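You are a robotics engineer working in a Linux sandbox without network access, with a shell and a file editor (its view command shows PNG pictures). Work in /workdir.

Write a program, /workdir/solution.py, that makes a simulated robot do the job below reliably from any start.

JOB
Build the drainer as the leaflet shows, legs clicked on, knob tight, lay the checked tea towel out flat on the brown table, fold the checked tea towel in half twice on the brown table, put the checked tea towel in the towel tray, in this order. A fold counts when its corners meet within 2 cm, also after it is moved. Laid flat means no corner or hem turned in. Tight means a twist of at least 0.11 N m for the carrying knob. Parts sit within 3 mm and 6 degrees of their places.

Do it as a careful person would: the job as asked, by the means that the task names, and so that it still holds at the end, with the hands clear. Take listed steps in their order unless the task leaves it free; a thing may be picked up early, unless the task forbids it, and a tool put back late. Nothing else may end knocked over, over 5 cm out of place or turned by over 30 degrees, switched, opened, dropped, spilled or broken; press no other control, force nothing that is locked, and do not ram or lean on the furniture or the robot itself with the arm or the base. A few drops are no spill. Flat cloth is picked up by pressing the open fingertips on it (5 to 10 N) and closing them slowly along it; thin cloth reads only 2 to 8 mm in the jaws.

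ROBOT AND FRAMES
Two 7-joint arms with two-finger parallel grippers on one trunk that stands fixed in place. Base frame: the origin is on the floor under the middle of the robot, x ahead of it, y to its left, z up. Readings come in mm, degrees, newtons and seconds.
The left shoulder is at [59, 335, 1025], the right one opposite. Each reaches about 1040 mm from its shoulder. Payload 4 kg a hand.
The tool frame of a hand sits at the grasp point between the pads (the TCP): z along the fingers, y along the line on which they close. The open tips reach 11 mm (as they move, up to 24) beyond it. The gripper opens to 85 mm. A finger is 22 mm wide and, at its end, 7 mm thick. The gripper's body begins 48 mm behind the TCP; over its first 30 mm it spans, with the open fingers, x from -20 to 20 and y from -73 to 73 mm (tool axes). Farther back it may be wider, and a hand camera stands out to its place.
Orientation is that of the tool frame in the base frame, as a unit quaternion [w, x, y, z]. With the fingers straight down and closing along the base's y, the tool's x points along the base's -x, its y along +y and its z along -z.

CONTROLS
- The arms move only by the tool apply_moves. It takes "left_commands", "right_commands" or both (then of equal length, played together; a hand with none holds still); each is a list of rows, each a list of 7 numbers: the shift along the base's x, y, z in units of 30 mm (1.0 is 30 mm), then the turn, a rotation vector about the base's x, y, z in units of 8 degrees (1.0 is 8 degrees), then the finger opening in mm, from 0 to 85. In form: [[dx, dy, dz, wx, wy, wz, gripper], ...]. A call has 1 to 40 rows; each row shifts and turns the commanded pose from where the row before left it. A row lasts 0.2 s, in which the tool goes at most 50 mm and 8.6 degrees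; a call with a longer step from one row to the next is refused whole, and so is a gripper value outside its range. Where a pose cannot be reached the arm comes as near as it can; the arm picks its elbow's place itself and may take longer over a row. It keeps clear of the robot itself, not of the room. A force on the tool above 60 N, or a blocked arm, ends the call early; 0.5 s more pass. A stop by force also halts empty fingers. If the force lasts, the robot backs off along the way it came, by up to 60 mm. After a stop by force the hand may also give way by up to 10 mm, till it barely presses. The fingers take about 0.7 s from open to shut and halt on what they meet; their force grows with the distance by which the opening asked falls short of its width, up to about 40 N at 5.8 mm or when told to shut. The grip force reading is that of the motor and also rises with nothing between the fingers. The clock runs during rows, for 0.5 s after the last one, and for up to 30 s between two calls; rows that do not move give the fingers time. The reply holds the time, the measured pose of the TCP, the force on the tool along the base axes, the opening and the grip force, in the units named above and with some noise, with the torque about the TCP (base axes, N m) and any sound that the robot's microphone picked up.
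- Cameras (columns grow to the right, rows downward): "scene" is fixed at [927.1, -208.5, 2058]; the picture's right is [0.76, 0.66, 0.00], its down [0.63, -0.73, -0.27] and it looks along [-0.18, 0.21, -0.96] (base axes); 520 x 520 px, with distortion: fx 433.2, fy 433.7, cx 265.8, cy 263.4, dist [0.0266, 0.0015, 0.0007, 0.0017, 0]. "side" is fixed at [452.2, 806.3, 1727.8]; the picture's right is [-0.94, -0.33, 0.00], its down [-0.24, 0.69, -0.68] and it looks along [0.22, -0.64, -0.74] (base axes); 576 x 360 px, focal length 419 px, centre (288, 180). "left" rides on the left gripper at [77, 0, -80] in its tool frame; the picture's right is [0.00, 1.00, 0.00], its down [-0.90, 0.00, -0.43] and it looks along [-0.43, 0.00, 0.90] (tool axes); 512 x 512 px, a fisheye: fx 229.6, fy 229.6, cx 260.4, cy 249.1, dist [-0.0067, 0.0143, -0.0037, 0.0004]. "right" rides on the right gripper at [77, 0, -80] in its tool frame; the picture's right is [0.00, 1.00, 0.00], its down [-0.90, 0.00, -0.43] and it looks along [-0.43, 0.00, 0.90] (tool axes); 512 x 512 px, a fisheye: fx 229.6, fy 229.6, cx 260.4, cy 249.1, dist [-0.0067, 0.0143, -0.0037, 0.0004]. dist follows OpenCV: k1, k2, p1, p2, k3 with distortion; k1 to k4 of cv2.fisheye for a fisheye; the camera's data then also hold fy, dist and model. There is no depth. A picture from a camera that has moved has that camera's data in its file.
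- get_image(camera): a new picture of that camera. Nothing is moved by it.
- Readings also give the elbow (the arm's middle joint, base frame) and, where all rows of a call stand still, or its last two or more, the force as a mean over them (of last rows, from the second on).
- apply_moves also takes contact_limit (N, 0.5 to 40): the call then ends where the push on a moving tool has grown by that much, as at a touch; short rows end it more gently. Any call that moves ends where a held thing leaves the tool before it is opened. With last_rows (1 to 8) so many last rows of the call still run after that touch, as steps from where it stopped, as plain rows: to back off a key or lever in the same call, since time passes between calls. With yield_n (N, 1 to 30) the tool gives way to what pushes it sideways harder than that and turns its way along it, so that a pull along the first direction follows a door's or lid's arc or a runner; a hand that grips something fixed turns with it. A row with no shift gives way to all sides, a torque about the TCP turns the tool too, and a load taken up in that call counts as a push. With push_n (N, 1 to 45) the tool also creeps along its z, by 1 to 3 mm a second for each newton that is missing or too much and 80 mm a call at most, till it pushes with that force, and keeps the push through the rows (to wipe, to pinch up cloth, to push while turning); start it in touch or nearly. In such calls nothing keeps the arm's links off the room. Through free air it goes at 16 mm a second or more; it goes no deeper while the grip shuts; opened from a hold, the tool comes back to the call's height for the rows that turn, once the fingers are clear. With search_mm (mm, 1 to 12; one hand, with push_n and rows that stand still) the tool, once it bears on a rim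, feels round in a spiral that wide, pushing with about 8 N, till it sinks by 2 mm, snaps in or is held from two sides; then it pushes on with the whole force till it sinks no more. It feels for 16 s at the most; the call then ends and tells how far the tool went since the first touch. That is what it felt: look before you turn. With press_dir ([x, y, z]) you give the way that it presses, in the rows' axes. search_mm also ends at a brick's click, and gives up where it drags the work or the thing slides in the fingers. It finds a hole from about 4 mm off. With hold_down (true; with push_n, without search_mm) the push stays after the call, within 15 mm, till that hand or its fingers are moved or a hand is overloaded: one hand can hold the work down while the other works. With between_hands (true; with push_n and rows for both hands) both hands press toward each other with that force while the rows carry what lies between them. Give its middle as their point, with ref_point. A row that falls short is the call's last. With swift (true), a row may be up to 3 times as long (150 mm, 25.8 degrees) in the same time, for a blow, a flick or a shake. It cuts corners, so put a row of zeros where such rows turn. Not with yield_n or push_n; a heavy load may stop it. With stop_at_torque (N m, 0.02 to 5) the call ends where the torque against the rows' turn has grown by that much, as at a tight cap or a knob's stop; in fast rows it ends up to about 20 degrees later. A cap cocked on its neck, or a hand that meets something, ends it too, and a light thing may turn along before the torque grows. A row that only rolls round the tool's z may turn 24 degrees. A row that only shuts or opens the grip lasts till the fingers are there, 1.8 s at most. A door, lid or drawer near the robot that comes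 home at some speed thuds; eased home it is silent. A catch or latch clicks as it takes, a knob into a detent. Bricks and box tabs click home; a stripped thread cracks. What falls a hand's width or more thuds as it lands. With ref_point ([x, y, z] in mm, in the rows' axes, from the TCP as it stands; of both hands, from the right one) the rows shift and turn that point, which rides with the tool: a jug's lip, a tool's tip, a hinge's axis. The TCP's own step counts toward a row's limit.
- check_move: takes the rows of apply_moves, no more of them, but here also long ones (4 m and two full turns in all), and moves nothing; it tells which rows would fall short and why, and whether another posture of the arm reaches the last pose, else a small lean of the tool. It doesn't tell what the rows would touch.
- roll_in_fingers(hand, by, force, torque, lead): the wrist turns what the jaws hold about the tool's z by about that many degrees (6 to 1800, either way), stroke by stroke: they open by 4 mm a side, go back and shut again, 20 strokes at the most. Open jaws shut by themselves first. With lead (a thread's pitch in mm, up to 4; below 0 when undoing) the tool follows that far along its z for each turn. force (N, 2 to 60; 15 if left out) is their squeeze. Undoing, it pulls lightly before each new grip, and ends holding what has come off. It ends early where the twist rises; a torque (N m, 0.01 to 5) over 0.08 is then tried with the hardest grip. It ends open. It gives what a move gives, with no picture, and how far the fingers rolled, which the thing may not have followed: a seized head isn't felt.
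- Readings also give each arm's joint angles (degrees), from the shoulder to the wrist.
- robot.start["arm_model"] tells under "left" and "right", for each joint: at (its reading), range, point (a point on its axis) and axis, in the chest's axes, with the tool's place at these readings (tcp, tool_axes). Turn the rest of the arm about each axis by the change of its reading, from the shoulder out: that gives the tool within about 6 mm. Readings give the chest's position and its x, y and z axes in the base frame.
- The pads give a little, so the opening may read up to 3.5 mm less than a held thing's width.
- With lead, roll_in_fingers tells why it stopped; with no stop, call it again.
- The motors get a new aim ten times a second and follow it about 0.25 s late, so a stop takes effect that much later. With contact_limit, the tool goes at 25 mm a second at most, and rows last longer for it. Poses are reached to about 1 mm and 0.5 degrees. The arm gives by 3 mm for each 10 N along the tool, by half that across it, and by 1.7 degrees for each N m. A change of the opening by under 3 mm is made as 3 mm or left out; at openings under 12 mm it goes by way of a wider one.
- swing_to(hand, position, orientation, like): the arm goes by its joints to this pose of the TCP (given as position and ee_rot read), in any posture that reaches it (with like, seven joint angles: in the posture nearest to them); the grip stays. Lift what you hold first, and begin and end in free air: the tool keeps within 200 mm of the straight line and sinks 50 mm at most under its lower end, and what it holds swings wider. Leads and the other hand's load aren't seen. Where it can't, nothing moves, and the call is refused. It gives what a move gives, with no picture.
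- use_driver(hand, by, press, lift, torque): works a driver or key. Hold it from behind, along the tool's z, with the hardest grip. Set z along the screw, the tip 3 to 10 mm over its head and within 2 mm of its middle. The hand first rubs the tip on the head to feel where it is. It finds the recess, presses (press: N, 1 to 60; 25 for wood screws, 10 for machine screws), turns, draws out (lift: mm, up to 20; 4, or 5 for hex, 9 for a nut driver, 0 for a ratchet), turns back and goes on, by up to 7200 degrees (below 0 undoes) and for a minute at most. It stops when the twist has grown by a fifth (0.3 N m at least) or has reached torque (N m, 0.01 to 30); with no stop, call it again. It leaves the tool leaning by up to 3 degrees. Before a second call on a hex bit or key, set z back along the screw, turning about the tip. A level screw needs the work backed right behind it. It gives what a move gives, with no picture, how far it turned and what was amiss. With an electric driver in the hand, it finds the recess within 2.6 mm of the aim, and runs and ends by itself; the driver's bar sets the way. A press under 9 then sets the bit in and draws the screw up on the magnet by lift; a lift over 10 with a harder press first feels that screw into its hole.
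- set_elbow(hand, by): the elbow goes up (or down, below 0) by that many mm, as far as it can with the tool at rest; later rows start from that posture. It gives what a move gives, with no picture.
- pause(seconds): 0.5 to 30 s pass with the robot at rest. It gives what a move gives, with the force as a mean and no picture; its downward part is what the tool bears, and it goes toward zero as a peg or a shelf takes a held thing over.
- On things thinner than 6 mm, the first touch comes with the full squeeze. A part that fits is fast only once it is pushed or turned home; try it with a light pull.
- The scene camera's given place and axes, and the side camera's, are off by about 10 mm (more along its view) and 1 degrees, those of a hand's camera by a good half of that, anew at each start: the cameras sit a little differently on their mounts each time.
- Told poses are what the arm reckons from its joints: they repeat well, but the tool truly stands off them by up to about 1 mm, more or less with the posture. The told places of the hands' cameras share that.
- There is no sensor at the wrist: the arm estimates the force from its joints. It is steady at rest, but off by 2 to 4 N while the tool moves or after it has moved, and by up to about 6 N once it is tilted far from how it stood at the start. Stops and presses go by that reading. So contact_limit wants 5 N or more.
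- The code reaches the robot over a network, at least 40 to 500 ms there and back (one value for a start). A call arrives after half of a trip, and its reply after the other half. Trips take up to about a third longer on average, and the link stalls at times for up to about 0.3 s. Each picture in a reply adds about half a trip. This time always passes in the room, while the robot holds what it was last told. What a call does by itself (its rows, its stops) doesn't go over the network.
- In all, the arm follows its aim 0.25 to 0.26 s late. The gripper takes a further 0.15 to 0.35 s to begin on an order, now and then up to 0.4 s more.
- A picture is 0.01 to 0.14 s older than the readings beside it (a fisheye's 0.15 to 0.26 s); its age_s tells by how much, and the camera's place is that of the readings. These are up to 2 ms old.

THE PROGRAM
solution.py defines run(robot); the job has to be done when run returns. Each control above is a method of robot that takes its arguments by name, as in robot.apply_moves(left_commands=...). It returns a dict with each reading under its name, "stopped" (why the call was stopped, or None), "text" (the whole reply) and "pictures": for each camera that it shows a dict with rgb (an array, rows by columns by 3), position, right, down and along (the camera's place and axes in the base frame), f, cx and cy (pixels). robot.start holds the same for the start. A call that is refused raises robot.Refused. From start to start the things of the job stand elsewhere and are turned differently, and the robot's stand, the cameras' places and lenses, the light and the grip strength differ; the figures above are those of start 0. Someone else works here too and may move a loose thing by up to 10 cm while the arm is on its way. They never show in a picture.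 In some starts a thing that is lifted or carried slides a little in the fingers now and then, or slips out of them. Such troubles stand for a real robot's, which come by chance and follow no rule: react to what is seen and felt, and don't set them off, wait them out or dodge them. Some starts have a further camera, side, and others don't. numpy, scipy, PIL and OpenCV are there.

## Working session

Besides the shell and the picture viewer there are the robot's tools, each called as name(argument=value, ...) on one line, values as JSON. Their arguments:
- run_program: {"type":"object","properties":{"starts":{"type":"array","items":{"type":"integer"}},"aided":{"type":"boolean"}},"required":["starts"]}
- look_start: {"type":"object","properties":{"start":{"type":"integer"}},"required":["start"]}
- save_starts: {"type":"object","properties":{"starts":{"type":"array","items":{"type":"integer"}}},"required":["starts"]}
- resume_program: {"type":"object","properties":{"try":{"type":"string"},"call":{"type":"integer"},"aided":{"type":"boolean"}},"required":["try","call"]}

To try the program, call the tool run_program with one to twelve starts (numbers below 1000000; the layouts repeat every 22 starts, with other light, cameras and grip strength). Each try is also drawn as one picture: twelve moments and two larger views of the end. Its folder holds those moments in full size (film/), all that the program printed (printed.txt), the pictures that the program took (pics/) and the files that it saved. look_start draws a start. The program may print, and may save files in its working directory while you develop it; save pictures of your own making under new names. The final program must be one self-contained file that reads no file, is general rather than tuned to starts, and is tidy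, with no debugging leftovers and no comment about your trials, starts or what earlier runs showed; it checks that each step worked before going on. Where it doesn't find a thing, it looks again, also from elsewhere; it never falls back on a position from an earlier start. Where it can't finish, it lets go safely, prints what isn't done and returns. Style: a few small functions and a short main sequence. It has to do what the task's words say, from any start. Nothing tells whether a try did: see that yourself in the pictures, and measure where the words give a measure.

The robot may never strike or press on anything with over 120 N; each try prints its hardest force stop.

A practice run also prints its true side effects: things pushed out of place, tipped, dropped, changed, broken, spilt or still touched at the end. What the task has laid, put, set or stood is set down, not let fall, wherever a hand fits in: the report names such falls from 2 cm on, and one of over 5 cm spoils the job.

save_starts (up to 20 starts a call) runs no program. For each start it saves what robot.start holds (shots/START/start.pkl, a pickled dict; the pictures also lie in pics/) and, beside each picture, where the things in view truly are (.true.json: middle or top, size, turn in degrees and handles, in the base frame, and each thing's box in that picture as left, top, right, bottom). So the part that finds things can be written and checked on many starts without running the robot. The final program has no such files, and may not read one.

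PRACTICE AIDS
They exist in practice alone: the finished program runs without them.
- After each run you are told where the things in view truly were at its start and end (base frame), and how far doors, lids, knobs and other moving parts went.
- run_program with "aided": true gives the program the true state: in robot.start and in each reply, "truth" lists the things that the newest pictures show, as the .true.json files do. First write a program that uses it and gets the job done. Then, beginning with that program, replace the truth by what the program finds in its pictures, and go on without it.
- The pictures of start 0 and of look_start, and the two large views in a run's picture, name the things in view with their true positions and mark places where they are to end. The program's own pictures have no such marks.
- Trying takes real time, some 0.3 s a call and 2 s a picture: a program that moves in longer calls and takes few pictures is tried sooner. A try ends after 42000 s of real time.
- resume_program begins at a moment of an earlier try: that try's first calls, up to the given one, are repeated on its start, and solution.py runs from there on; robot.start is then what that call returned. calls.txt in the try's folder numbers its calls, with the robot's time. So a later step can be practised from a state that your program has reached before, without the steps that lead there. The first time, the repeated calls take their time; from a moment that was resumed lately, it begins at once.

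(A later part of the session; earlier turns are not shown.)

```bash
cd /workdir; cat src/c_camera.py src/d_sight.py
```

```text
# ---------------------------------------------------------------- cameras

def project(pic, points):
    """Pixels (column, row) of points in the base frame, in a hand's fisheye picture."""
    local = (np.asarray(points, float) - pic["position"]) @ np.array([pic["right"], pic["down"], pic["along"]]).T
    radius = np.linalg.norm(local[..., :2], axis=-1, keepdims=True) + 1e-9
    angle = np.arctan2(radius, local[..., 2:])
    scale = angle * np.polyval([*pic["dist"][::-1], 1], angle ** 2) / radius
    return local[..., :2] * scale * [pic["f"], pic["fy"]] + [pic["cx"], pic["cy"]]


def remounted(pic, mount):
    """The picture with its camera shifted and turned in its own axes."""
    axes = np.array([pic["right"], pic["down"], pic["along"]])
    right, down, along = Rotation.from_rotvec(mount[3:], degrees=True).as_matrix().T @ axes
    return dict(pic, position=pic["position"] + mount[:3] @ axes, right=right, down=down, along=along)


def read(image, pixels):
    return ndimage.map_coordinates(image, [pixels[..., 1], pixels[..., 0]], order=1, cval=np.nan)


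def sample(pic, image, points):
    return read(image, project(pic, points))


def grid(low, high, z, grain):
    x, y = np.meshgrid(np.arange(low[0], high[0], grain), np.arange(low[1], high[1], grain), indexing="ij")
    return np.stack([x, y, np.full(x.shape, float(z))], -1)


def disc(radius):
    return cv2.getStructuringElement(cv2.MORPH_ELLIPSE, (2 * int(radius) + 1,) * 2)


def tints(pic):
    """Images that are about 1 on things of a colour and 0 on the table's wood; nan where the gripper may be."""
    rgb = cv2.GaussianBlur(pic["rgb"].astype(np.float32), (0, 0), 0.5) + 4
    warm, yellow = np.moveaxis(np.log(rgb[..., :2] / rgb[..., 1:]), -1, 0)
    wood = (abs(warm - 0.35) < 0.17) & (abs(yellow - 0.27) < 0.15) & (rgb[..., 0] > 60)
    r, g, b = np.moveaxis(rgb / np.median(rgb[wood], axis=0), -1, 0)
    green = np.clip(np.log(g / r) * 2 - 0.9, 0, 1) * (b < 1.35 * g)
    no_cup = 1 - cv2.dilate(cv2.morphologyEx(green, cv2.MORPH_CLOSE, disc(4)), disc(1))
    images = {"green": green, "light": (b - 1) / 1.5, "blue": np.minimum(1, np.log(b / g) / 0.7), "wood": 1 + np.log(r / b) / 0.6,
              "yellow": np.clip(np.log(g / b) / 0.35, 0, 1) * np.clip(2 * g - 1, 0, 1),
              "pale": np.clip(np.log(b / r) / 0.35, 0, 1) * np.clip(2 * b - 2, 0, 1) * (1 - green),
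              "dark": np.clip(np.minimum(0.6 - 0.92 * r + 0.32 * b + 0.9 * np.log(b / r), 2.2 - b), 0, 1) * no_cup,
              "red": np.log(r / g) - np.maximum(0, np.log(g / b)), "white": (g - 1) / 1.3 * (r > 1.1)}
    rows, columns = np.indices(r.shape) - np.reshape([pic["cy"], pic["cx"]], (2, 1, 1))
    hidden = (np.hypot(rows, columns) > 1.08 * pic["f"]) | (rows > 0.16 * pic["f"])
    return {name: np.where(hidden, np.nan, image) for name, image in images.items()}


# ---------------------------------------------------------------- outlines
# A thing's place is laid out like a hand's pose. An outline takes the eye's
# position in the thing's frame and gives short directed pieces of its edge.

def stance(place):
    return (leaning(place[4:6]) * Rotation.from_euler("z", place[3], degrees=True)).as_matrix()


def placed(place, points):
    return place[:3] + np.asarray(points, float) @ stance(place).T


def pieces(line):
    return np.stack([line[:-1], line[1:]], 1)


def rectangle(size):
    """The top edges of a slab, but for those whose side face is in view."""
    def outline(eye):
        found = []
        for k in range(4):
            out, half, length = unit(90 * k), size[k % 2] / 2, size[1 - k % 2] / 2 - 6
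            if eye[:2] @ out < half - 3:
                line = out * half + np.outer(np.linspace(-length, length, 21), unit(90 * k + 90))
                found.append(pieces(np.c_[line, np.zeros(21)]))
        return np.concatenate(found)
    return outline


def round_thing(bottom, top, bottom_radius, top_radius):
    def outline(eye):
        away = bearing(-eye)
        overhang = (top_radius - bottom_radius) * (eye[2] - top) / (top - bottom)
        graze = np.degrees(np.arccos(-min(1, (top_radius + overhang) / (np.linalg.norm(eye[:2]) + 1e-9))))
        far = np.c_[top_radius * unit(away + np.linspace(-graze, graze, 15)).T, np.full(15, top)]
        near = np.c_[bottom_radius * unit(away + np.linspace(graze, 360 - graze, 6)).T, np.full(6, bottom)]
        sides = [np.linspace(far[-1], near[0], 7), near, np.linspace(near[-1], far[0], 7)]
        return np.concatenate([pieces(line) for line in [far, *sides[:3 * int(graze < 140)]]])
    return outline


def across(pic, edge):
    """The middle and the outward direction, in the picture, of each piece of an edge."""
    ends = project(pic, edge)
    along = ends[..., 1, :] - ends[..., 0, :]
    return ends.mean(-2), along[..., ::-1] * [-1, 1] / (np.linalg.norm(along, axis=-1, keepdims=True) + 1e-9)


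def find_edge(pic, image, edge, reach):
    """Where `image` falls most steeply within `reach` pixels of each piece; no direction where it doesn't."""
    middle, outward = across(pic, edge)
    steps = np.arange(-reach - 3, reach + 3.1, 0.25)
    profile = read(image, middle[:, None] + steps[:, None] * outward[:, None])
    fall = -ndimage.gaussian_filter1d(np.nan_to_num(profile), 3.2, axis=1, order=1)[:, 12:-12]
    seen = np.isfinite(profile).all(1) & (fall.max(1) > 0.012)
    return middle + steps[12 + fall.argmax(1), None] * outward, outward * seen[:, None]


def sighting(pic, thing, place, reach):
    """The pieces of a thing's outline, where the picture has them and which way they face."""
    edge = thing.outline((pic["position"] - place[:3]) @ stance(place))
    return edge, *find_edge(pic, pic[thing.tint], placed(place, edge), reach)


def misses(pic, place, edge, target, outward, bloom):
    return ((project(pic, placed(place, edge)).mean(1) - target) * outward).sum(1) + bloom * outward.any(1)


def fit(pic, thing, place, free, reaches):
    """Adjust the `free` numbers of a place to a picture; also gives the share of the outline that agrees."""
    place, change = np.array(place, float), np.eye(6)[free]
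    for reach in reaches:
        seen = sighting(pic, thing, place, reach)
        result = optimize.least_squares(
            lambda x: np.r_[misses(pic, place + x[1:] @ change, *seen, x[0]), 1.5 * x[0], 0.03 * x[1:]],
            np.zeros(len(free) + 1), loss="cauchy", f_scale=max(0.7, reach / 4))
        place += result.x[1:] @ change
    agreed = seen[2].any(1) & (np.abs(result.fun[:len(seen[0])]) < 1.2)
    return place, agreed.sum() / max(1, len(agreed))


def fit_mount(pics, thing, place):
    """How a camera sits on its hand, from several pictures of one thing; also its place and the share that agrees."""
    x, change = np.zeros(10), np.eye(6)[[0, 1, 3]]
    for reach in (20, 14, 9, 5, 3, 2):
        seen = [sighting(remounted(pic, x[:6]), thing, place + x[6:9] @ change, reach) for pic in pics]

        def all_misses(x):
            found = [misses(remounted(p, x[:6]), place + x[6:9] @ change, *s, x[9]) for p, s in zip(pics, seen)]
            return np.concatenate([*found, x[:6] * [0.04, 0.04, 0.04, 0.4, 0.4, 0.4], x[9:]])

        result = optimize.least_squares(all_misses, x, loss="soft_l1", f_scale=reach / 6)
        x = result.x
    agreed = np.concatenate([s[2].any(1) for s in seen]) & (np.abs(result.fun[:-7]) < 1.2)
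    return x[:6], place + x[6:9] @ change, agreed.mean()


# ---------------------------------------------------------------- things

Part = namedtuple("Part", "name tint outline radius height width grip contrast profile")
Slab = namedtuple("Slab", "name tint outline size top mask solid")
LEG = Part("leg", "dark", round_thing(0, 56, 8, 8), 8, 66, 16, 36, 0.3, ((55, 56), (8, 4)))
KNOB = Part("knob", "dark", round_thing(50, 66, 14, 14), 14, 66, 28, 47, 0.42, ((10, 11, 49, 50), (10.5, 6.5, 6.5, 14)))
RING = Part("ring", "yellow", round_thing(0, 9, 17, 17), 17, 9, 34, 1, 0.45, None)
CUP = Part("cup", "green", round_thing(0, 98, 23.3, 26), 26, 98, 52, 78, 0.45, ((0, 98), (26, 26)))
BOSS = Part("plate", "light", None, 11, 31, 22, None, None, None)
BASE = Slab("base", "light", rectangle((164, 164)), (164, 164), TABLE + 16, "pale", 0.6)
PLATE = Slab("plate", "light", rectangle((160, 160)), (160, 160), TABLE + 6, "pale", -0.6)
SEATED_PLATE = PLATE._replace(top=TABLE + 78, solid=0)
TRAY = Slab("tray", "blue", rectangle((310, 240)), (310, 240), TABLE + 30, "blue", 0)
PEGS = [(68, 68, 16), (68, -68, 16), (-68, 68, 16), (-68, -68, 16)]   # in the drainer's plan, and above the table
HOLES = [(34, 34, 8), (34, -34, 8), (-34, 34, 8), (-34, -34, 8)]


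def contrast(pic, part, spot):
    middle, outward = across(pic, spot + part.outline(pic["position"] - spot))
    gap = 1.6 + part.radius / 16
    steps = np.clip(read(pic[part.tint], middle + np.array([-gap, gap])[:, None, None] * outward), 0, 1)
    return np.nansum(steps[0] - steps[1]) / max(np.isfinite(steps).all(0).sum(), 0.8 * len(middle))


def circle(radius, z):
    return np.c_[radius * unit(np.arange(0, 360, 60)).T, np.full(6, z)]


def paint(image, pic, part, spot, value):
    """Paint over a part that stands on a spot."""
    body = spot + np.r_[circle(1.2 * part.radius, part.height), circle(part.radius, 0)]
    cv2.fillConvexPoly(image, cv2.convexHull(np.int32(np.round(project(pic, body)))), value)


def standing(pic, z):
    """The parts that a picture shows standing at height z, each with its place."""
    found, claimed = [], np.zeros(pic["dark"].shape, np.uint8)
    for part in (CUP, KNOB, LEG, RING):
        spots = grid((505, -300), (885, 575), z, 1.5 + part.radius / 8).reshape(-1, 3)
        spots = spots[np.linalg.norm(spots[:, :2] - pic["position"][:2], axis=1) < 270]
        rim = circle(0.8 * part.radius, 0.9 * part.height)
        near = ndimage.maximum_filter(np.nan_to_num(pic[part.tint]), 4)
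        spots = spots[np.sum(sample(pic, near, spots[:, None] + rim) > 0.45, axis=1) > 4]
        for score, *spot in sorted(((contrast(pic, part, spot), *spot) for spot in spots), reverse=True):
            if score > part.contrast and not sample(pic, claimed, spot + rim.mean(0)[None])[0]:
                found.append((part, fit(pic, part, [*spot, 0, 0, 0], [0, 1], (3, 2))[0]))
                paint(claimed, pic, part, spot, 1)
    return found


def scan(pic, tint, around, reach, grain, yaws, kernel):
    """The score and the place of the best match, level with and near a point, of a kernel made from offsets along and across."""
    offsets = grid((-60, -60), (61, 61), 0, 1)[..., :2] * grain
    points = grid(around[:2] - reach - 60 * grain, around[:2] + reach + 60 * grain, around[2], grain)
    near = (np.linalg.norm(points - around, axis=-1) < reach) & (points[..., 0] < 880)
    image = np.float32(np.nan_to_num(np.clip(sample(pic, pic[tint], points), 0, 1) - 0.5))
    matches = []
    for yaw in yaws:
        weights = np.float32(kernel(offsets @ unit(yaw), offsets @ unit(yaw + 90)))
        scores = cv2.filter2D(image, -1, weights) * near
        matches.append((scores.max(), *points.reshape(-1, 3)[scores.argmax()], yaw, 0, 0))
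    score, *place = max(matches)
    return score, np.array(place)


def averaging(mask):
    return mask / mask.sum()


def lying(pic, slab):
    """The rough place of a rectangular thing in a picture, or None."""
    def kernel(x, y):
        beyond = np.maximum(abs(x) - slab.size[0] / 2, abs(y) - slab.size[1] / 2)
        holes, band = np.hypot(abs(x) - 34, abs(y) - 34) < 20, beyond / max(slab.size) * 164
        return averaging(abs(band + 9) < 5) - averaging(abs(band - 9) < 5) + slab.solid * averaging(holes)

    yaws = np.arange(-45, 45, 2) if slab.size[0] == slab.size[1] else np.arange(-90, 90, 3)
    score, place = scan(pic, slab.mask, np.r_[pic["position"][:2], slab.top], 260, max(slab.size) / 70, yaws, kernel)
    return place if score - abs(slab.solid) / 2 > 0.58 else None


def on_side(part, middle, ground, top):
    """The place of a part that lies with its top towards the bearing `top`."""
    return np.r_[middle[:2] - part.height / 2 * unit(top), ground + part.radius, top, -90 * unit(top)]


def axis_of(part, place):
    return placed(place, np.linspace((0, 0, 0), (0, 0, part.height), 9))


def side_match(pic, part, z, around, reach, yaws, band, ends):
    """How well, and where, a part's side view matches within a band along its edge, its ends counting `ends` times."""
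    def kernel(x, y):
        beyond = np.maximum(abs(x) - part.height / 2, abs(y) - np.interp(x + part.height / 2, *part.profile))
        weight = np.where(abs(x) > part.height / 2 - 15, ends, 1)
        return averaging(weight * (abs(beyond + band + 0.5) < band)) - averaging(weight * (abs(beyond - band - 1) < band))

    return scan(pic, part.tint, np.r_[around[:2], z + part.radius], reach, (part.height / 2 + 4 * band) / 45, yaws, kernel)


def mouth_ahead(pic, place):
    """Whether a lying cup's mouth is where its place says: the plain band beyond the slots is wider there."""
    crest = np.c_[CUP.radius * unit(np.linspace(140, 220, 54)).T, np.zeros(54)]
    points = placed(place, crest + np.outer(np.arange(-10, 108.1, 0.5), [0, 0, 1])[:, None])
    shade = np.log(sample(pic, pic["rgb"][..., 1] + 4.0, points))
    slots = np.abs(shade - ndimage.uniform_filter1d(shade, 12, axis=1)).mean(1)
    plain = (slots < 0.4 * np.median(np.nan_to_num(slots))) & (sample(pic, pic["green"], points).mean(1) > 0.5)
    return plain[-70:].sum() > plain[:70].sum()


def fallen(pic, part, z, reach):
    """The place of a part that lies on its side at height z, or None; its ends tell which part it is and which way round."""
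    score, rough = side_match(pic, part, z, pic["position"], reach, np.arange(0, 360, 5), 3, 1)
    if score < 0.38:
        return None
    yaws = rough[3] + np.r_[-10:11:2, 170:191:2]
    matches = [(*side_match(pic, kind, z, rough, 14, yaws, 1.5, 3), kind) for kind in (LEG, KNOB, CUP) if kind.tint == part.tint]
    _, place, kind = max(matches, key=lambda match: match[0])
    if kind is CUP:
        place[3] += 180 * (not mouth_ahead(pic, on_side(CUP, place, z, place[3])))
    return on_side(part, place, z, place[3]) if kind is part else None


def plate_match(pic, places, gap):
    """For each of many places, the share of the plate's edge and holes across which the picture darkens."""
    edge = [(80 * unit(side) + along * unit(side + 90), unit(side)) for side in range(0, 360, 90) for along in range(-70, 71, 20)]
    edge += [(hole[:2] + 27 * unit(side), -unit(side)) for hole in HOLES for side in range(0, 360, 40)]
    points, outward = np.moveaxis(edge, 1, 0)
    leans = Rotation.from_rotvec(np.c_[places[:, 5], -places[:, 4], 0 * places[:, 0]], degrees=True)
    axes = (leans * Rotation.from_euler("z", places[:, 3:4], degrees=True)).as_matrix()[..., :2].transpose(0, 2, 1)
    image = np.log(np.maximum(1.5 * pic["light"] + 1, 1.3))
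    inner, outer = (sample(pic, image, places[:, None, :3] + (points + way * outward) @ axes) for way in (-gap, gap))
    return np.nan_to_num(np.clip((inner - outer) / 0.4, -0.5, 1) * (inner > 0.7)).mean(1)


def tilted_plate(pics, low, high):
    """The plate's place within these bounds, at any tilt, by breeding the best of many guesses; None if it does not show."""
    rng = np.random.default_rng()
    places = rng.uniform(low, high, (50000, 6))
    for gap in np.geomspace(7, 1.5, 14):
        scores = np.mean([plate_match(pic, places, gap) for pic in pics], axis=0)
        best = places[np.argsort(-scores)[:int(12 * gap ** 2)]]
        places = rng.choice(best, 5000) + rng.normal(size=(5000, 6)) * gap ** 1.5 * [0.25, 0.25, 0.35, 0.2, 0.35, 0.35]
    return np.median(best, axis=0) if scores.max() > 0.42 else None
```

```bash
cd /workdir; sed -n 1,330p src/e_parts.py
```

```text
# ---------------------------------------------------------------- looking

def look(arms, hand, xy, z=OVER_KNOB, heading=None):
    """A picture from straight above a spot, taken with the fingertips at height z."""
    heading = bearing(xy - SHOULDER[hand][:2]) if heading is None else heading
    pose = pose_of(hand, xy - 77 * unit(heading), z, heading)
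    if not arms.move({hand: pose}):
        arms.move({hand: raised(arms.aim[hand], OVER_KNOB + 60)})
        arms.swing(hand, in_reach(hand, raised(pose, OVER_KNOB + 60)), WRIST_DOWN)
        arms.move({hand: pose})
    return arms.picture(hand)


def locate(arms, hand, slab, last=None, z=OVER_KNOB, heading=-30.0):
    """The place of a slab, seen from above it, rough until the camera is calibrated; the search begins where it was `last`."""
    views = [(np.array([x, y * SIDE[hand]], float), z + 70)
             for x, y in ((640, 330), (780, 330), (640, 130), (780, 130), (680, 480), (560, 300), (680, -60))]
    if last is not None:
        views = [(last[:2], z), (last[:2], z + 90), *views]
    for xy, height in views:
        pic = look(arms, hand, xy, height, heading)
        place = lying(pic, slab)
        if place is not None and np.linalg.norm(place[:2] - pic["position"][:2]) > 40:
            pic = look(arms, hand, place[:2], z, heading)
            place = lying(pic, slab)
        if place is not None and np.linalg.norm(place[:2] - pic["position"][:2]) < 70:
            if not arms.mount[hand].any():
                return place
            place, share = fit(pic, slab, place, [0, 1, 3], (12, 8, 4, 2))
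            if share > 0.4:
                return place if last is None else np.r_[place[:3], last[3] + wrap(place[3] - last[3], 90), 0, 0]
    raise Unfinished(f"the {slab.name} is not to be found")


def calibrate(arms, hand, slab):
    """Find a slab, and from four sides of it how the hand's camera is mounted."""
    for _ in range(3):
        place = locate(arms, hand, slab, heading=-135.0 * SIDE[hand])
        pics = [look(arms, hand, place[:2] + ahead * unit(heading * SIDE[hand]), TABLE + z, heading * SIDE[hand])
                for heading, ahead, z in ((-135, -55, 130), (-45, 55, 240), (135, -55, 240), (45, -55, 130))]
        mount, place, share = fit_mount(pics, slab, place)
        if share > 0.5:
            arms.mount[hand] += mount
            return place
    raise Unfinished(f"the {hand} camera's views of the {slab.name} disagree")


def beside(drainer, place, margin):
    return np.abs((place[..., :3] - drainer[:3]) @ stance(drainer))[..., :2].max(-1) > 82 + margin


class Drainer:
    """The drainer as far as it is built. A seat is a point of its plan with a height above the table."""

    def __init__(self, place):
        self.slab, self.place, self.floor, self.mounted = BASE, place, TABLE + 8, []

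    def spot(self, seat):
        return np.r_[placed(self.place, seat)[:2], TABLE + seat[2]]

    def find(self, arms, z=OVER_KNOB + 20):
        self.place = locate(arms, "left", self.slab, self.place, z, self.place[3] - 30)

    def ground(self, point):
        return TABLE if beside(self.place, point, 0) else self.floor

    def body(self):
        """The rim, the pegs and the floor as upright cylinders."""
        rim = [(78 * unit(side) + along * unit(side + 90), 4, self.slab.top) for side in range(0, 360, 90) for along in range(-78, 78, 8)]
        floor = [((x, y), 30, self.floor) for x in (-50, 0, 50) for y in (-50, 0, 50)]
        pegs = [(peg[:2], 7, TABLE + 28) for peg in PEGS]
        return [(*self.spot((*xy, 0))[:2], radius, top) for xy, radius, top in rim + floor + pegs]

    def look_past(self, arms, xy, z=OVER_KNOB + 20):
        """A picture from above a spot, with the mounted parts painted out."""
        pic = look(arms, "left", np.array(xy[:2], float), z)
        for part, seat in self.mounted:
            paint(pic[part.tint], pic, part, self.spot(seat), np.nan)
        return pic


def loose_parts(pic, drainer):
    return [(kind, place) for kind, place in standing(pic, TABLE) if beside(drainer.place, place, 2 + kind.radius / 2)]


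def obstacles_round(part, place, seen, drainer):
    """The drainer and the parts seen, but for the one at `place`, as rows of x, y, radius and top."""
    others = [(kind, p) for kind, p in seen if np.linalg.norm((axis_of(part, place) - p[:3])[:, :2], axis=1).min() > part.radius + 6]
    others += [(kind, drainer.spot(seat)) for kind, seat in drainer.mounted]
    return np.array([(*p[:2], kind.radius, p[2] + kind.height) for kind, p in others] + drainer.body())


def find_part(arms, part, drainer):
    """The place of a part that stands on the table, and the obstacles round it."""
    seen = []
    for view in ((620, 170), (620, -40), (730, 70), (550, 70), (620, -200), (780, 260), (640, 480), (780, 450)):
        found = loose_parts(drainer.look_past(arms, view), drainer)
        seen += found
        for rough in sorted((p for kind, p in found if kind is part), key=lambda p: -p[1]):
            close = loose_parts(drainer.look_past(arms, rough, OVER_KNOB), drainer)
            seen += close
            for place in (p for kind, p in close if kind is part and np.linalg.norm(p - rough) < 15):
                return place, obstacles_round(part, place, seen, drainer)
    raise Lost


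def strays(pic, part, drainer, reach):
    """The places, near the camera, where a part seems to lie on its side or to stand on the drainer."""
    for z in (drainer.floor, TABLE) if part.profile else ():
        place = fallen(pic, part, z, reach)
        if place is not None and drainer.ground(axis_of(part, place).mean(0)) == z:
            yield place
    for kind, place in standing(pic, drainer.floor):
        if kind is part and drainer.ground(place) > TABLE and np.linalg.norm(place[:2] - pic["position"][:2]) < reach:
            yield place


def find_stray(arms, part, drainer):
    """The place of a stray part and the obstacles round it, or None."""
    views = [(x, y) for k, y in enumerate(range(460, -200, -150)) for x in (570, 720)[::(-1) ** k]]
    for view in [drainer.place, *views]:
        for rough in strays(drainer.look_past(arms, view, OVER_KNOB + 50), part, drainer, 120):
            pic = drainer.look_past(arms, axis_of(part, rough).mean(0), OVER_KNOB + (rough[2] - TABLE) / 2)
            for place in strays(pic, part, drainer, 40):
                seen = loose_parts(pic, drainer) + loose_parts(drainer.look_past(arms, (620, 110)), drainer)
                return place, obstacles_round(part, place, seen, drainer)
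    return None


# ---------------------------------------------------------------- choosing grasps

def opening_for(part):
    return part.width + 16


def carrying(pose, place, goal):
    """The pose that brings a thing, held at `place` in `pose`, to `goal`."""
    turn = Rotation.from_matrix(stance(goal) @ stance(place).T)
    return posed(goal[:3] + turn.apply(pose[:3] - place[:3]), turn * turn_of(pose), 170)


def room(points, obstacles):
    """The least distance of points from upright cylinders."""
    apart = np.linalg.norm(points[:, None, :2] - obstacles[:, :2], axis=2) - obstacles[:, 2]
    return np.maximum(apart, points[:, None, 2] - obstacles[:, 3]).min(initial=100)


def hand_points(pose, opening):
    sections = [(0, 11, 8), (20, 11, 11), (38, 12, 14), (50, 18, 30), (62, 18, 46), (75, 20, 60), (100, 20, 60)]
    points = [(x, share * min(73, opening / 2 + out), -back) for back, thick, out in sections
              for x in (-thick, 0, thick) for share in (-1, -0.7, 0.7, 1)]
    points += [(x, y, -back) for x, back in ((-42, 104), (45, 102), (70, 92), (97, 100)) for y in (-20, 0, 20)]
    return pose[:3] + turn_of(pose).apply(np.concatenate([points, *(circle(48, -back) for back in range(135, 350, 35))]))


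def comfortable(pose):
    """Whether the left arm reaches a pose clear of the partition, with its wrist neither straight nor wound up."""
    outward, reach = bearing(pose[:2] - SHOULDER["left"][:2]), reach_needed("left", pose)
    ahead, aside = pose[4:] @ unit(outward), pose[4:] @ unit(outward + 90)
    bent = -20 < ahead < max(reach / 7 - 50, abs(aside))
    return 340 < reach < REACH and bent and -150 <= pose[3] - 180 - outward <= 145 and wrist_of(pose)[1] < max(380, pose[1] + 10)


def best_grasp(grasps, obstacles, ground):
    """Of the grasps (the part as it is held, a pose and a liking), the best liked that keeps clear of the obstacles."""
    def merit(grasp):
        part, pose, liking = grasp
        clear = room(hand_points(pose, opening_for(part)), obstacles[obstacles[:, 3] > ground])
        return min(12, clear) + 2 * min(0, clear - 3) + liking

    grasps = [grasp for grasp in grasps if comfortable(grasp[1])]
    if not grasps:
        raise Unfinished("a part is out of reach")
    return max(grasps, key=merit)[:2]


def standing_grasps(part, place, yaw=170):
    """The grasps of a standing part; upright ones with this yaw are liked best."""
    outward = bearing(place[:2] - SHOULDER["left"][:2])
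    for heading in outward + np.arange(-145, 141, 10):
        for lean in (0, 8, -8, 15, -15, 22, 30, 40):
            slope = np.tan(np.radians(lean))
            ahead = slope * min(part.height - part.grip, 20) / 2 * unit(heading)
            pose = np.r_[place[:2] + ahead, place[2] + max(part.grip, 1 + 11 * abs(slope)), heading + 180, lean * unit(heading)]
            if reach_needed("left", shifted(pose, z=110)) < REACH:
                yield part, pose, -4 * (lean != 0) - 0.1 * abs(lean) - 0.01 * abs(pose[3] - yaw)


def camera_height(pose):
    return pose[2] + turn_of(pose).apply([97, 0, -100])[2]


def can_stand(pose, place):
    """Whether the hand can lean far enough to stand up a part that it takes in this pose."""
    upright = carrying(pose, place, np.zeros(6))
    return np.hypot(*upright[4:]) < 80 and camera_height(upright) > 28


def slanted(part, place, lean, yaw, side=0):
    """The grasp of a lying part that turns into this lean and yaw when the part stands."""
    pose = carrying(np.r_[0, 0, part.grip + 8, yaw + side, lean * unit(side)], np.zeros(6), place)
    along = turn_of(pose).apply([0, 0, 1])
    spare = part.radius - 1.5 - 11 * abs(unit(lean)[0]) - (part.radius + 15) * abs(unit(side)[1])
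    return shifted(pose, *along * min(12, spare / -along[2]))


def lying_grasps(part, place):
    """The grasps of a part on its side: across it, best slanting towards its foot, or by its two ends."""
    for lean, yaw, side in product((45, 52, 60, 75, 90, 105, 120), (0, 180), (0, 10, -10, 22, -22)):
        pose = slanted(part, place, lean, yaw, side)
        if camera_height(pose) > place[2] + 15:
            yield part, pose, 7 * can_stand(pose, place) - abs(lean - 58) / 15 - abs(side) / 2 - np.random.rand()
    for turn, lean, aside in product((90, -90), (0, 12, -12, 25, -25), (0, 6, -6)) if part.height < 70 else ():
        heading, rising = wrap(place[3] + turn), unit(lean)[1]
        tip = axis_of(part, place).mean(0) + np.r_[(aside + part.radius * rising) * unit(heading), 11 * abs(rising) - part.radius - 5]
        yield part._replace(width=part.height), np.r_[tip, heading + 180, lean * unit(heading)], -3 - abs(aside) / 4 - np.random.rand()


def free_spot(part, pose, place, obstacles):
    """The pose that puts a part, taken at `place` in `pose`, on the table: upright, or else lying ready for a slanted grasp."""
    if can_stand(pose, place):
        goals = [(np.r_[0, 0, TABLE, yaw, 0, 0], []) for yaw in range(0, 360, 20)]
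    else:
        sides = [on_side(part, np.zeros(2), TABLE, top) for top in range(0, 360, 20)]
        goals = [(goal, [slanted(part, goal, *hold)]) for goal in sides for hold in ((45, 0), (60, 180))]
    spots = [spot for spot in grid((560, -40), (710, 250), 0, 14).reshape(-1, 3)
             if np.linalg.norm(spot[:2] - SHOULDER["left"][:2]) < 650]
    options = []
    for goal, later in goals:
        poses = [carrying(pose, place, goal), *later]
        hand, axis = np.concatenate([hand_points(p, opening_for(part)) for p in poses]), axis_of(part, goal)
        for spot in spots:
            clear = min(30, room(hand + spot, obstacles), room(axis + spot, obstacles) - part.radius)
            merit = clear - max(0, 630 - spot[0]) / 8 - abs(poses[0][3] - pose[3]) / 40 - np.linalg.norm(spot - place[:3]) / 30
            options.append((merit, [shifted(p, *spot) for p in poses]))
    return next(poses[0] for _, poses in sorted(options, key=lambda option: -option[0]) if all(map(comfortable, poses)))


# ---------------------------------------------------------------- handling parts

Load = namedtuple("Load", "part pose place obstacles")   # a part, how and where it was taken up, and what stood round it


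def clear_of(obstacles, pose, points, shifts):
    """For each level shift of a pose, the lowest at which these points, moving with it, clear table and obstacles."""
    apart = np.linalg.norm((shifts[:, None] + points[:, :2])[:, :, None] - obstacles[:, :2], axis=-1) - obstacles[:, 2]
    rises = np.where(apart < 14, obstacles[:, 3] + 18, TABLE + 10).max(2) - points[:, 2]
    return pose + np.c_[shifts, rises.max(1), np.zeros((len(shifts), 3))]


def cheapest_way(stations, dangers):
    """One pose of each station, from the middle one of the first to that of the last, with the least danger on the way."""
    lanes = np.arange(len(stations[0]))
    costs, ways = np.where(lanes == len(lanes) // 2, 0, np.inf), [[pose] for pose in stations[0]]
    for before, station, danger in zip(stations, stations[1:], dangers[1:]):
        totals = costs + np.linalg.norm(station[:, None, :3] - before[:, :3], axis=2) * danger[:, None]
        totals[np.abs(lanes[:, None] - lanes) > 2] = np.inf
        costs, ways = totals.min(1), [ways[k] + [pose] for k, pose in zip(totals.argmin(1), station)]
    return np.array(ways[len(lanes) // 2])


def carry(arms, load, goal):
    """Take the held part to just above a pose: low, round or over the obstacles, and in from the table's edge."""
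    part, start, unsure = load.part, arms.aim["left"], 8 * load.place[4:].any()
    body = np.concatenate([circle(part.radius, z) for z in np.linspace(-unsure, part.height + unsure, 4)])
    body = turn_of(load.pose).inv().apply(placed(load.place, body) - load.pose[:3])
    middle, count = np.r_[(start + goal)[:4] / 2, 0, 0], 5 + int(np.linalg.norm((goal - start)[:2]) / 30)
    shifts = np.outer(np.arange(-100, 101, 10), unit(bearing(goal - start) + 90))
    stations, dangers = [], []
    for pose in np.r_[np.linspace(start, middle, count), np.linspace(middle, goal, count)[1:]]:
        held = pose[:3] + turn_of(pose).apply(body)
        station = clear_of(load.obstacles, pose, np.r_[held, hand_points(pose, part.width)], shifts)
        drop = held[:, 2].min() + station[:, 2] - pose[2] - TABLE
        too_far = [reach_needed("left", p) > REACH or not min(545, pose[0]) <= p[0] <= max(715, pose[0]) for p in station]
        stations.append(station)
        dangers.append((drop + 10) * (1 + np.exp((580 - station[:, 0]) / 40)) + 1000 * np.array(too_far))
    way = cheapest_way(stations, dangers)
    way[0] = raised(way[0], start[2])
    rows_off = np.abs(np.subtract.outer(range(len(way)), range(len(way))))
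    way[:, 2] = (way[:, 2] - 25 * np.maximum(0, rows_off - 1)).max(1)
    arms.move({"left": [shifted(start, z=9), *(in_reach("left", pose) for pose in way)]}, step=35)


def hover(arms, pose, z, opening=None):
    return arms.move({"left": in_reach("left", raised(pose, z))}, opening)


def rise(arms, z):
    pose = shifted(arms.aim["left"], z=15)
    arms.move({"left": [pose, in_reach("left", raised(pose, z))]})


def lower(arms, goal, early):
    """Go over a pose and down to it, feeling for a touch from `early` mm above; gives the height that is left."""
    over = [in_reach("left", raised(goal, z)) for z in (arms.aim["left"][2], min(arms.aim["left"][2], goal[2] + 100))]
    arms.move({"left": [*over, shifted(goal, z=early)]})
    arms.move({"left": shifted(goal, z=-10)}, step=4, contact_limit=7)
    return arms.aim["left"][2] - goal[2]


def release(arms, opening, z=OVER_KNOB):
    arms.carried = None
    arms.fingers(["left"], [opening])
    rise(arms, z)


def clasp(arms, part, give=3.5):
    """Shut the fingers; True if they meet the part's width."""
    arms.fingers(["left"], [0])
    return abs(arms.width("left") - part.width + 0.5) <= give


def grasp(arms, part, give=3.5):
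    """Take the part between the fingers; if it is not there, open them and rise."""
    if not clasp(arms, part, give):
        release(arms, opening_for(part))
        return False
    arms.carried = arms.width("left")
    return True


def set_aside(arms, load):
    goal = free_spot(*load)
    carry(arms, load, goal)
    lower(arms, goal, 10 + 8 * load.place[4:].any())
    release(arms, opening_for(load.part))
```

```bash
cd /workdir; sed -n 331,620p src/e_parts.py
```

```text
def pick_up(arms, part, drainer, yaw):
    """End with a part in the upright left hand; gives that load."""
    place = np.zeros(6)
    for _ in range(6):
        before, (place, obstacles) = place, find_part(arms, part, drainer)
        pose = best_grasp(standing_grasps(part, place, yaw), obstacles, TABLE)[1]
        arms.move({"left": [raised(pose, OVER_CUPS + 20), raised(pose, TABLE + part.height + 30)]}, opening_for(part))
        pic = arms.picture("left")
        now = fit(pic, part, place, [0, 1], (4, 2))[0]
        still_there = np.linalg.norm(now - place) < 5 and contrast(pic, part, now[:3]) > 0.4 * part.contrast
        if not ((still_there or np.linalg.norm(before - place) < 2) and arms.move({"left": pose}, step=15)):
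            rise(arms, OVER_KNOB)
        elif not grasp(arms, part):
            raise Lost
        elif pose[4:].any():
            set_aside(arms, Load(part, pose, place, obstacles))
        else:
            return Load(part, pose, place, obstacles)
    raise Lost


def move_stray(arms, part, drainer, place, obstacles):
    """Take a stray part to a free spot; True if it stands there, and does not only lie ready to be stood up."""
    grasps = (lying_grasps if place[4:].any() else standing_grasps)(part, place)
    held, pose = best_grasp(grasps, obstacles, drainer.ground(axis_of(part, place).mean(0)))
    arms.lift_elbow("left")
    hover(arms, np.r_[pose[:4], 0, 0], OVER_KNOB + 30, opening_for(held))
    with suppress(Lost):
        if lower(arms, shifted(pose, z=9), 65) < 4 and grasp(arms, held, 6):
            set_aside(arms, Load(held, pose, place, obstacles))
            return can_stand(pose, place)
    release(arms, opening_for(held))
    return False


def recover(arms, part, drainer):
    """Stand a stray part of this kind on the table; False if none is found."""
    for attempt in range(6):
        found = find_stray(arms, part, drainer)
        if found is None:
            return attempt > 0
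        stands = move_stray(arms, part, drainer, *found)
        hover(arms, np.r_[arms.aim["left"][:4], 0, 0], OVER_KNOB + 30)
        if stands:
            break
    return True


# ---------------------------------------------------------------- the drainer

def bearable(arms, force):
    """The push, up to this force, that the fingers pass on without sliding along the part."""
    return float(np.clip(arms.reply["left_finger_force"], 8, force))


def sink_in(arms, goal, depth, force):
    """Lower the held part into a fit that is `depth` deep, feeling for the way in; True if it got there."""
    def short():
        return arms.aim["left"][2] - goal[2] > max(1.5, depth / 3.5) and not arms.heard("snap")

    lower(arms, goal, depth + 12)
    if short():
        arms.fingers(["left"], [0] * 4, push_n=8, press_dir=DOWN)
    if short():
        arms.fingers(["left"], [0] * 10, push_n=bearable(arms, force), search_mm=4, press_dir=DOWN)
    return not short()


def grip_at(part, drainer, seat):
    """The pose that holds a part on its seat, the camera towards the drainer's middle."""
    heading = bearing(-np.array(seat[:2])) if any(seat[:2]) else -45
    return np.r_[drainer.spot(seat) + [0, 0, part.grip], drainer.place[3] + heading + 180, 0, 0]


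def carry_over(arms, load, drainer, seat):
    """Take the held part over its seat, a cup a little out from the knob, and see that the drainer is still there."""
    goal = grip_at(load.part, drainer, seat)
    carry(arms, load, shifted(goal, *(goal - drainer.place)[:2] * 0.2 * (load.part is CUP)))
    now, share = fit(arms.picture("left"), drainer.slab, drainer.place, [0, 1, 3], (6, 3, 2))
    if share < 0.25 or np.linalg.norm(now - drainer.place) > 2:
        rise(arms, OVER_KNOB + load.part.grip)
        drainer.find(arms, OVER_KNOB + load.part.grip)


def take_seated(arms, part, drainer, seat):
    """Whether a part is on its seat already, by sight and by touch; if so the fingers are shut on it."""
    if contrast(arms.picture("left"), part, drainer.spot(seat)) < 0.8 * part.contrast:
        return False
    hover(arms, grip_at(part, drainer, seat), OVER_KNOB + 30, opening_for(part) - 6)
    if lower(arms, shifted(grip_at(part, drainer, seat), z=10), 60) < -5 and clasp(arms, part):
        return True
    raise Lost


def thread_has_caught(arms, drainer):
    """Whether the plate comes along when the held knob is lifted a little."""
    heights = []
    for z in (7, -7):
        arms.move({"left": shifted(arms.aim["left"], z=z)}, step=3)
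        heights.append(fit(arms.picture("left"), drainer.slab, drainer.place, [0, 1, 2, 3], (12, 8, 4, 2))[0][2])
    return heights[0] > heights[1] + 3


def put_on(arms, part, drainer, seat, depth, force=8):
    """Fetch a part and bring it down on its seat, unless it is there already; ends holding it."""
    lost, searches = False, 0
    for _ in range(10):
        arms.lift_elbow("left")
        drainer.find(arms)
        try:
            if take_seated(arms, part, drainer, seat):
                return
        except Lost:
            lost = True
            release(arms, opening_for(part) - 6, OVER_KNOB + 30)
        try:
            searches += lost and not recover(arms, part, drainer)
            load, lost, searches = pick_up(arms, part, drainer, grip_at(part, drainer, seat)[3]), False, 0
            carry_over(arms, load, drainer, seat)
            if sink_in(arms, grip_at(part, drainer, seat), depth, force):
                arms.carried = None
                return
            if part is KNOB and thread_has_caught(arms, drainer):
                release(arms, opening_for(part) - 6, OVER_KNOB + 30)
            else:
                rise(arms, OVER_CUPS + 20 + part.grip)
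                set_aside(arms, load)
        except Lost:
            lost = True
            release(arms, opening_for(part), OVER_KNOB + 30)
        if searches == 2:
            raise Missing(f"a {part.name} is not to be found")
    raise Unfinished(f"a {part.name} cannot be taken up" if lost else f"a {part.name} does not go into its place")


def height_at(arms, spot):
    """How far the top of what stands there is above a spot, by touch."""
    arms.fingers(["left"], [0])
    return lower(arms, np.r_[spot, arms.aim["left"][3], 0, 0], 14)


def click_leg_on(arms, drainer, peg):
    put_on(arms, LEG, drainer, peg, 12, 45)
    if not arms.heard("snap"):
        arms.fingers(["left"], [0] * 10, push_n=bearable(arms, 45))
    clicked, top = arms.heard("snap"), np.r_[arms.aim["left"][:2], TABLE + peg[2] + LEG.height]
    release(arms, opening_for(LEG), OVER_CUPS)
    if not clicked:
        height_at(arms, top)
        arms.fingers(["left"], [0] * 12, push_n=45)
        clicked = arms.heard("snap")
        rise(arms, OVER_CUPS)
        if not clicked and abs(height_at(arms, top)) > 1.5:
            raise Unfinished("a leg does not click on")
        rise(arms, OVER_CUPS)
    drainer.mounted.append((LEG, peg))


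def boss_grasp(plate, lean, heading=0.0):
    """The grasp of the plate's boss that has this lean and heading when the plate lies level."""
    pose = np.r_[lean / 16 * unit(heading), 0.6 + 11 * unit(lean)[1], heading + 180, lean * unit(heading)]
    return carrying(pose, np.zeros(6), plate * [1, 1, 1, 0, 1, 1])


def lay_plate_back(arms, plate, home):
    """Take the plate, however it is tilted, to `home` on the table; ends with the fingers shut."""
    for heading, lean, turn in product((0, 30, -30, 60, -60, 90, -90, 135, -135), (12, 20, 30, 42), (0, 90, -90, 180)):
        pose = boss_grasp(plate, lean, heading)
        goal = carrying(pose, plate, home + [0, 0, 0, turn, 0, 0])
        if comfortable(pose) and comfortable(goal):
            hover(arms, pose, OVER_KNOB + 30, 44)
            lower(arms, shifted(pose, z=9), 30)
            if grasp(arms, BOSS):
                rise(arms, arms.aim["left"][2] + 110)
                arms.move({"left": in_reach("left", raised(goal, arms.aim["left"][2]))})
                lower(arms, goal, 20)
            return


def recover_plate(arms, drainer, home):
    """If the plate rests on or against the legs, lay it back on the table."""
    x, (low, high) = drainer.place[0], sorted([drainer.place[1], home[1]])
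    for _ in range(3):
        pics = [look(arms, "left", np.array([x + ahead, (low + high) / 2]), OVER_KNOB + 50, 0.0) for ahead in (40, 150)]
        plate = tilted_plate(pics, [x - 60, low - 90, TABLE + 6, -45, -45, -45], [870, high + 90, TABLE + 90, 45, 45, 45])
        if plate is None or (plate[2] < TABLE + 22 and np.hypot(*plate[4:]) < 3):
            return
        with suppress(Lost):
            lay_plate_back(arms, plate, home)
        release(arms, 38)


def try_plate(arms, plate, seat):
    """Take the plate by its boss and set it on the legs' pins; if it does not go on, put it back."""
    plate = np.r_[plate[:3], seat[3] + wrap(plate[3] - seat[3], 90), 0, 0]
    pose = boss_grasp(plate, 18)
    arms.move({"left": [raised(pose, OVER_CUPS + 20), shifted(pose, z=60)]}, 42)
    now, share = fit(arms.picture("left"), PLATE, plate, [0, 1, 3], (4, 2))
    if not (share > 0.3 and np.linalg.norm(now - plate) < 4 and arms.move({"left": pose}, step=15) and grasp(arms, BOSS)):
        return False
    over = shifted(seat, z=45)
    rise(arms, OVER_CUPS + 10)
    arms.move({"left": carrying(pose, plate, over)})
    for twist in (0, 0.6, -0.6):
        held, share = fit(arms.picture("left"), PLATE, over, [0, 1, 2, 3], (12, 6, 3, 2))
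        before = arms.aim["left"].copy()
        if share > 0.25 and sink_in(arms, carrying(before, held, seat + [0, 0, 0, twist, 0, 0]), 10, 10):
            return True
        arms.move({"left": [raised(arms.aim["left"], before[2]), before]})
    lower(arms, pose, 12)
    return False


def put_plate_on(arms, drainer, home):
    for _ in range(6):
        drainer.find(arms, OVER_KNOB)
        seat, seated = raised(drainer.place, SEATED_PLATE.top), False
        with suppress(Lost):
            seated = try_plate(arms, locate(arms, "left", PLATE, home, heading=0.0), seat)
        release(arms, 38)
        if seated:
            drainer.slab, drainer.place, drainer.floor = SEATED_PLATE, seat, seat[2]
            return drainer.mounted.append((BOSS, (0, 0, 72)))
        recover_plate(arms, drainer, home)
    raise Unfinished("the plate does not go on the legs")


def reach_under_plate(arms, drainer, home):
    """Take ring and plate off again, and get out what has fallen through the plate."""
    drainer.mounted = [(part, seat) for part, seat in drainer.mounted if part is not RING]
    recover(arms, RING, drainer)
    recover_plate(arms, drainer, home)
    drainer.slab, drainer.floor, drainer.place[2] = BASE, TABLE + 8, BASE.top
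    drainer.mounted = [(part, seat) for part, seat in drainer.mounted if part is LEG]
    for part in (RING, KNOB):
        recover(arms, part, drainer)


def screw_knob_on(arms, drainer):
    put_on(arms, KNOB, drainer, (0, 0, 100), 3)
    top = np.r_[arms.aim["left"][:2], TABLE + 92 + KNOB.height]
    arms.fingers(["left"], [0] * 3, push_n=5)
    for _ in range(6):
        arms.take_afresh(arms.robot.roll_in_fingers(hand="left", by=1440, force=20, torque=0.18, lead=1.25))
        arms.opening["left"] = arms.width("left")
        if "torque" in (arms.reply["stopped"] or ""):
            break
    else:
        raise Unfinished("the knob does not get tight")
    rise(arms, OVER_KNOB + 10)
    if abs(height_at(arms, top)) > 2.5:
        raise Unfinished("the knob is not screwed down")
    rise(arms, OVER_KNOB + 10)
    drainer.mounted.append((KNOB, (0, 0, 92)))


def lay_in(arms, part, drainer, seat, depth):
    put_on(arms, part, drainer, seat, depth)
    release(arms, opening_for(part) - 6)
    drainer.mounted.append((part, seat))


def fix_plate(arms, drainer):
    """Put plate, ring and knob on; if one of the last two goes missing, begin anew."""
    home = locate(arms, "left", PLATE, heading=0.0)
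    for _ in range(2):
        put_plate_on(arms, drainer, home)
        try:
            lay_in(arms, RING, drainer, (0, 0, 78), 14)
            return screw_knob_on(arms, drainer)
        except Missing:
            reach_under_plate(arms, drainer, home)
    raise Unfinished("the ring or the knob is not to be found")


def build_drainer(arms):
    """Legs, plate, ring, knob and cups, in the leaflet's order; gives the drainer's place."""
    drainer = Drainer(calibrate(arms, "left", BASE))
    for peg in PEGS:
        click_leg_on(arms, drainer, peg)
    fix_plate(arms, drainer)
    for hole in HOLES:
        lay_in(arms, CUP, drainer, hole, 70)
    return drainer.place
```

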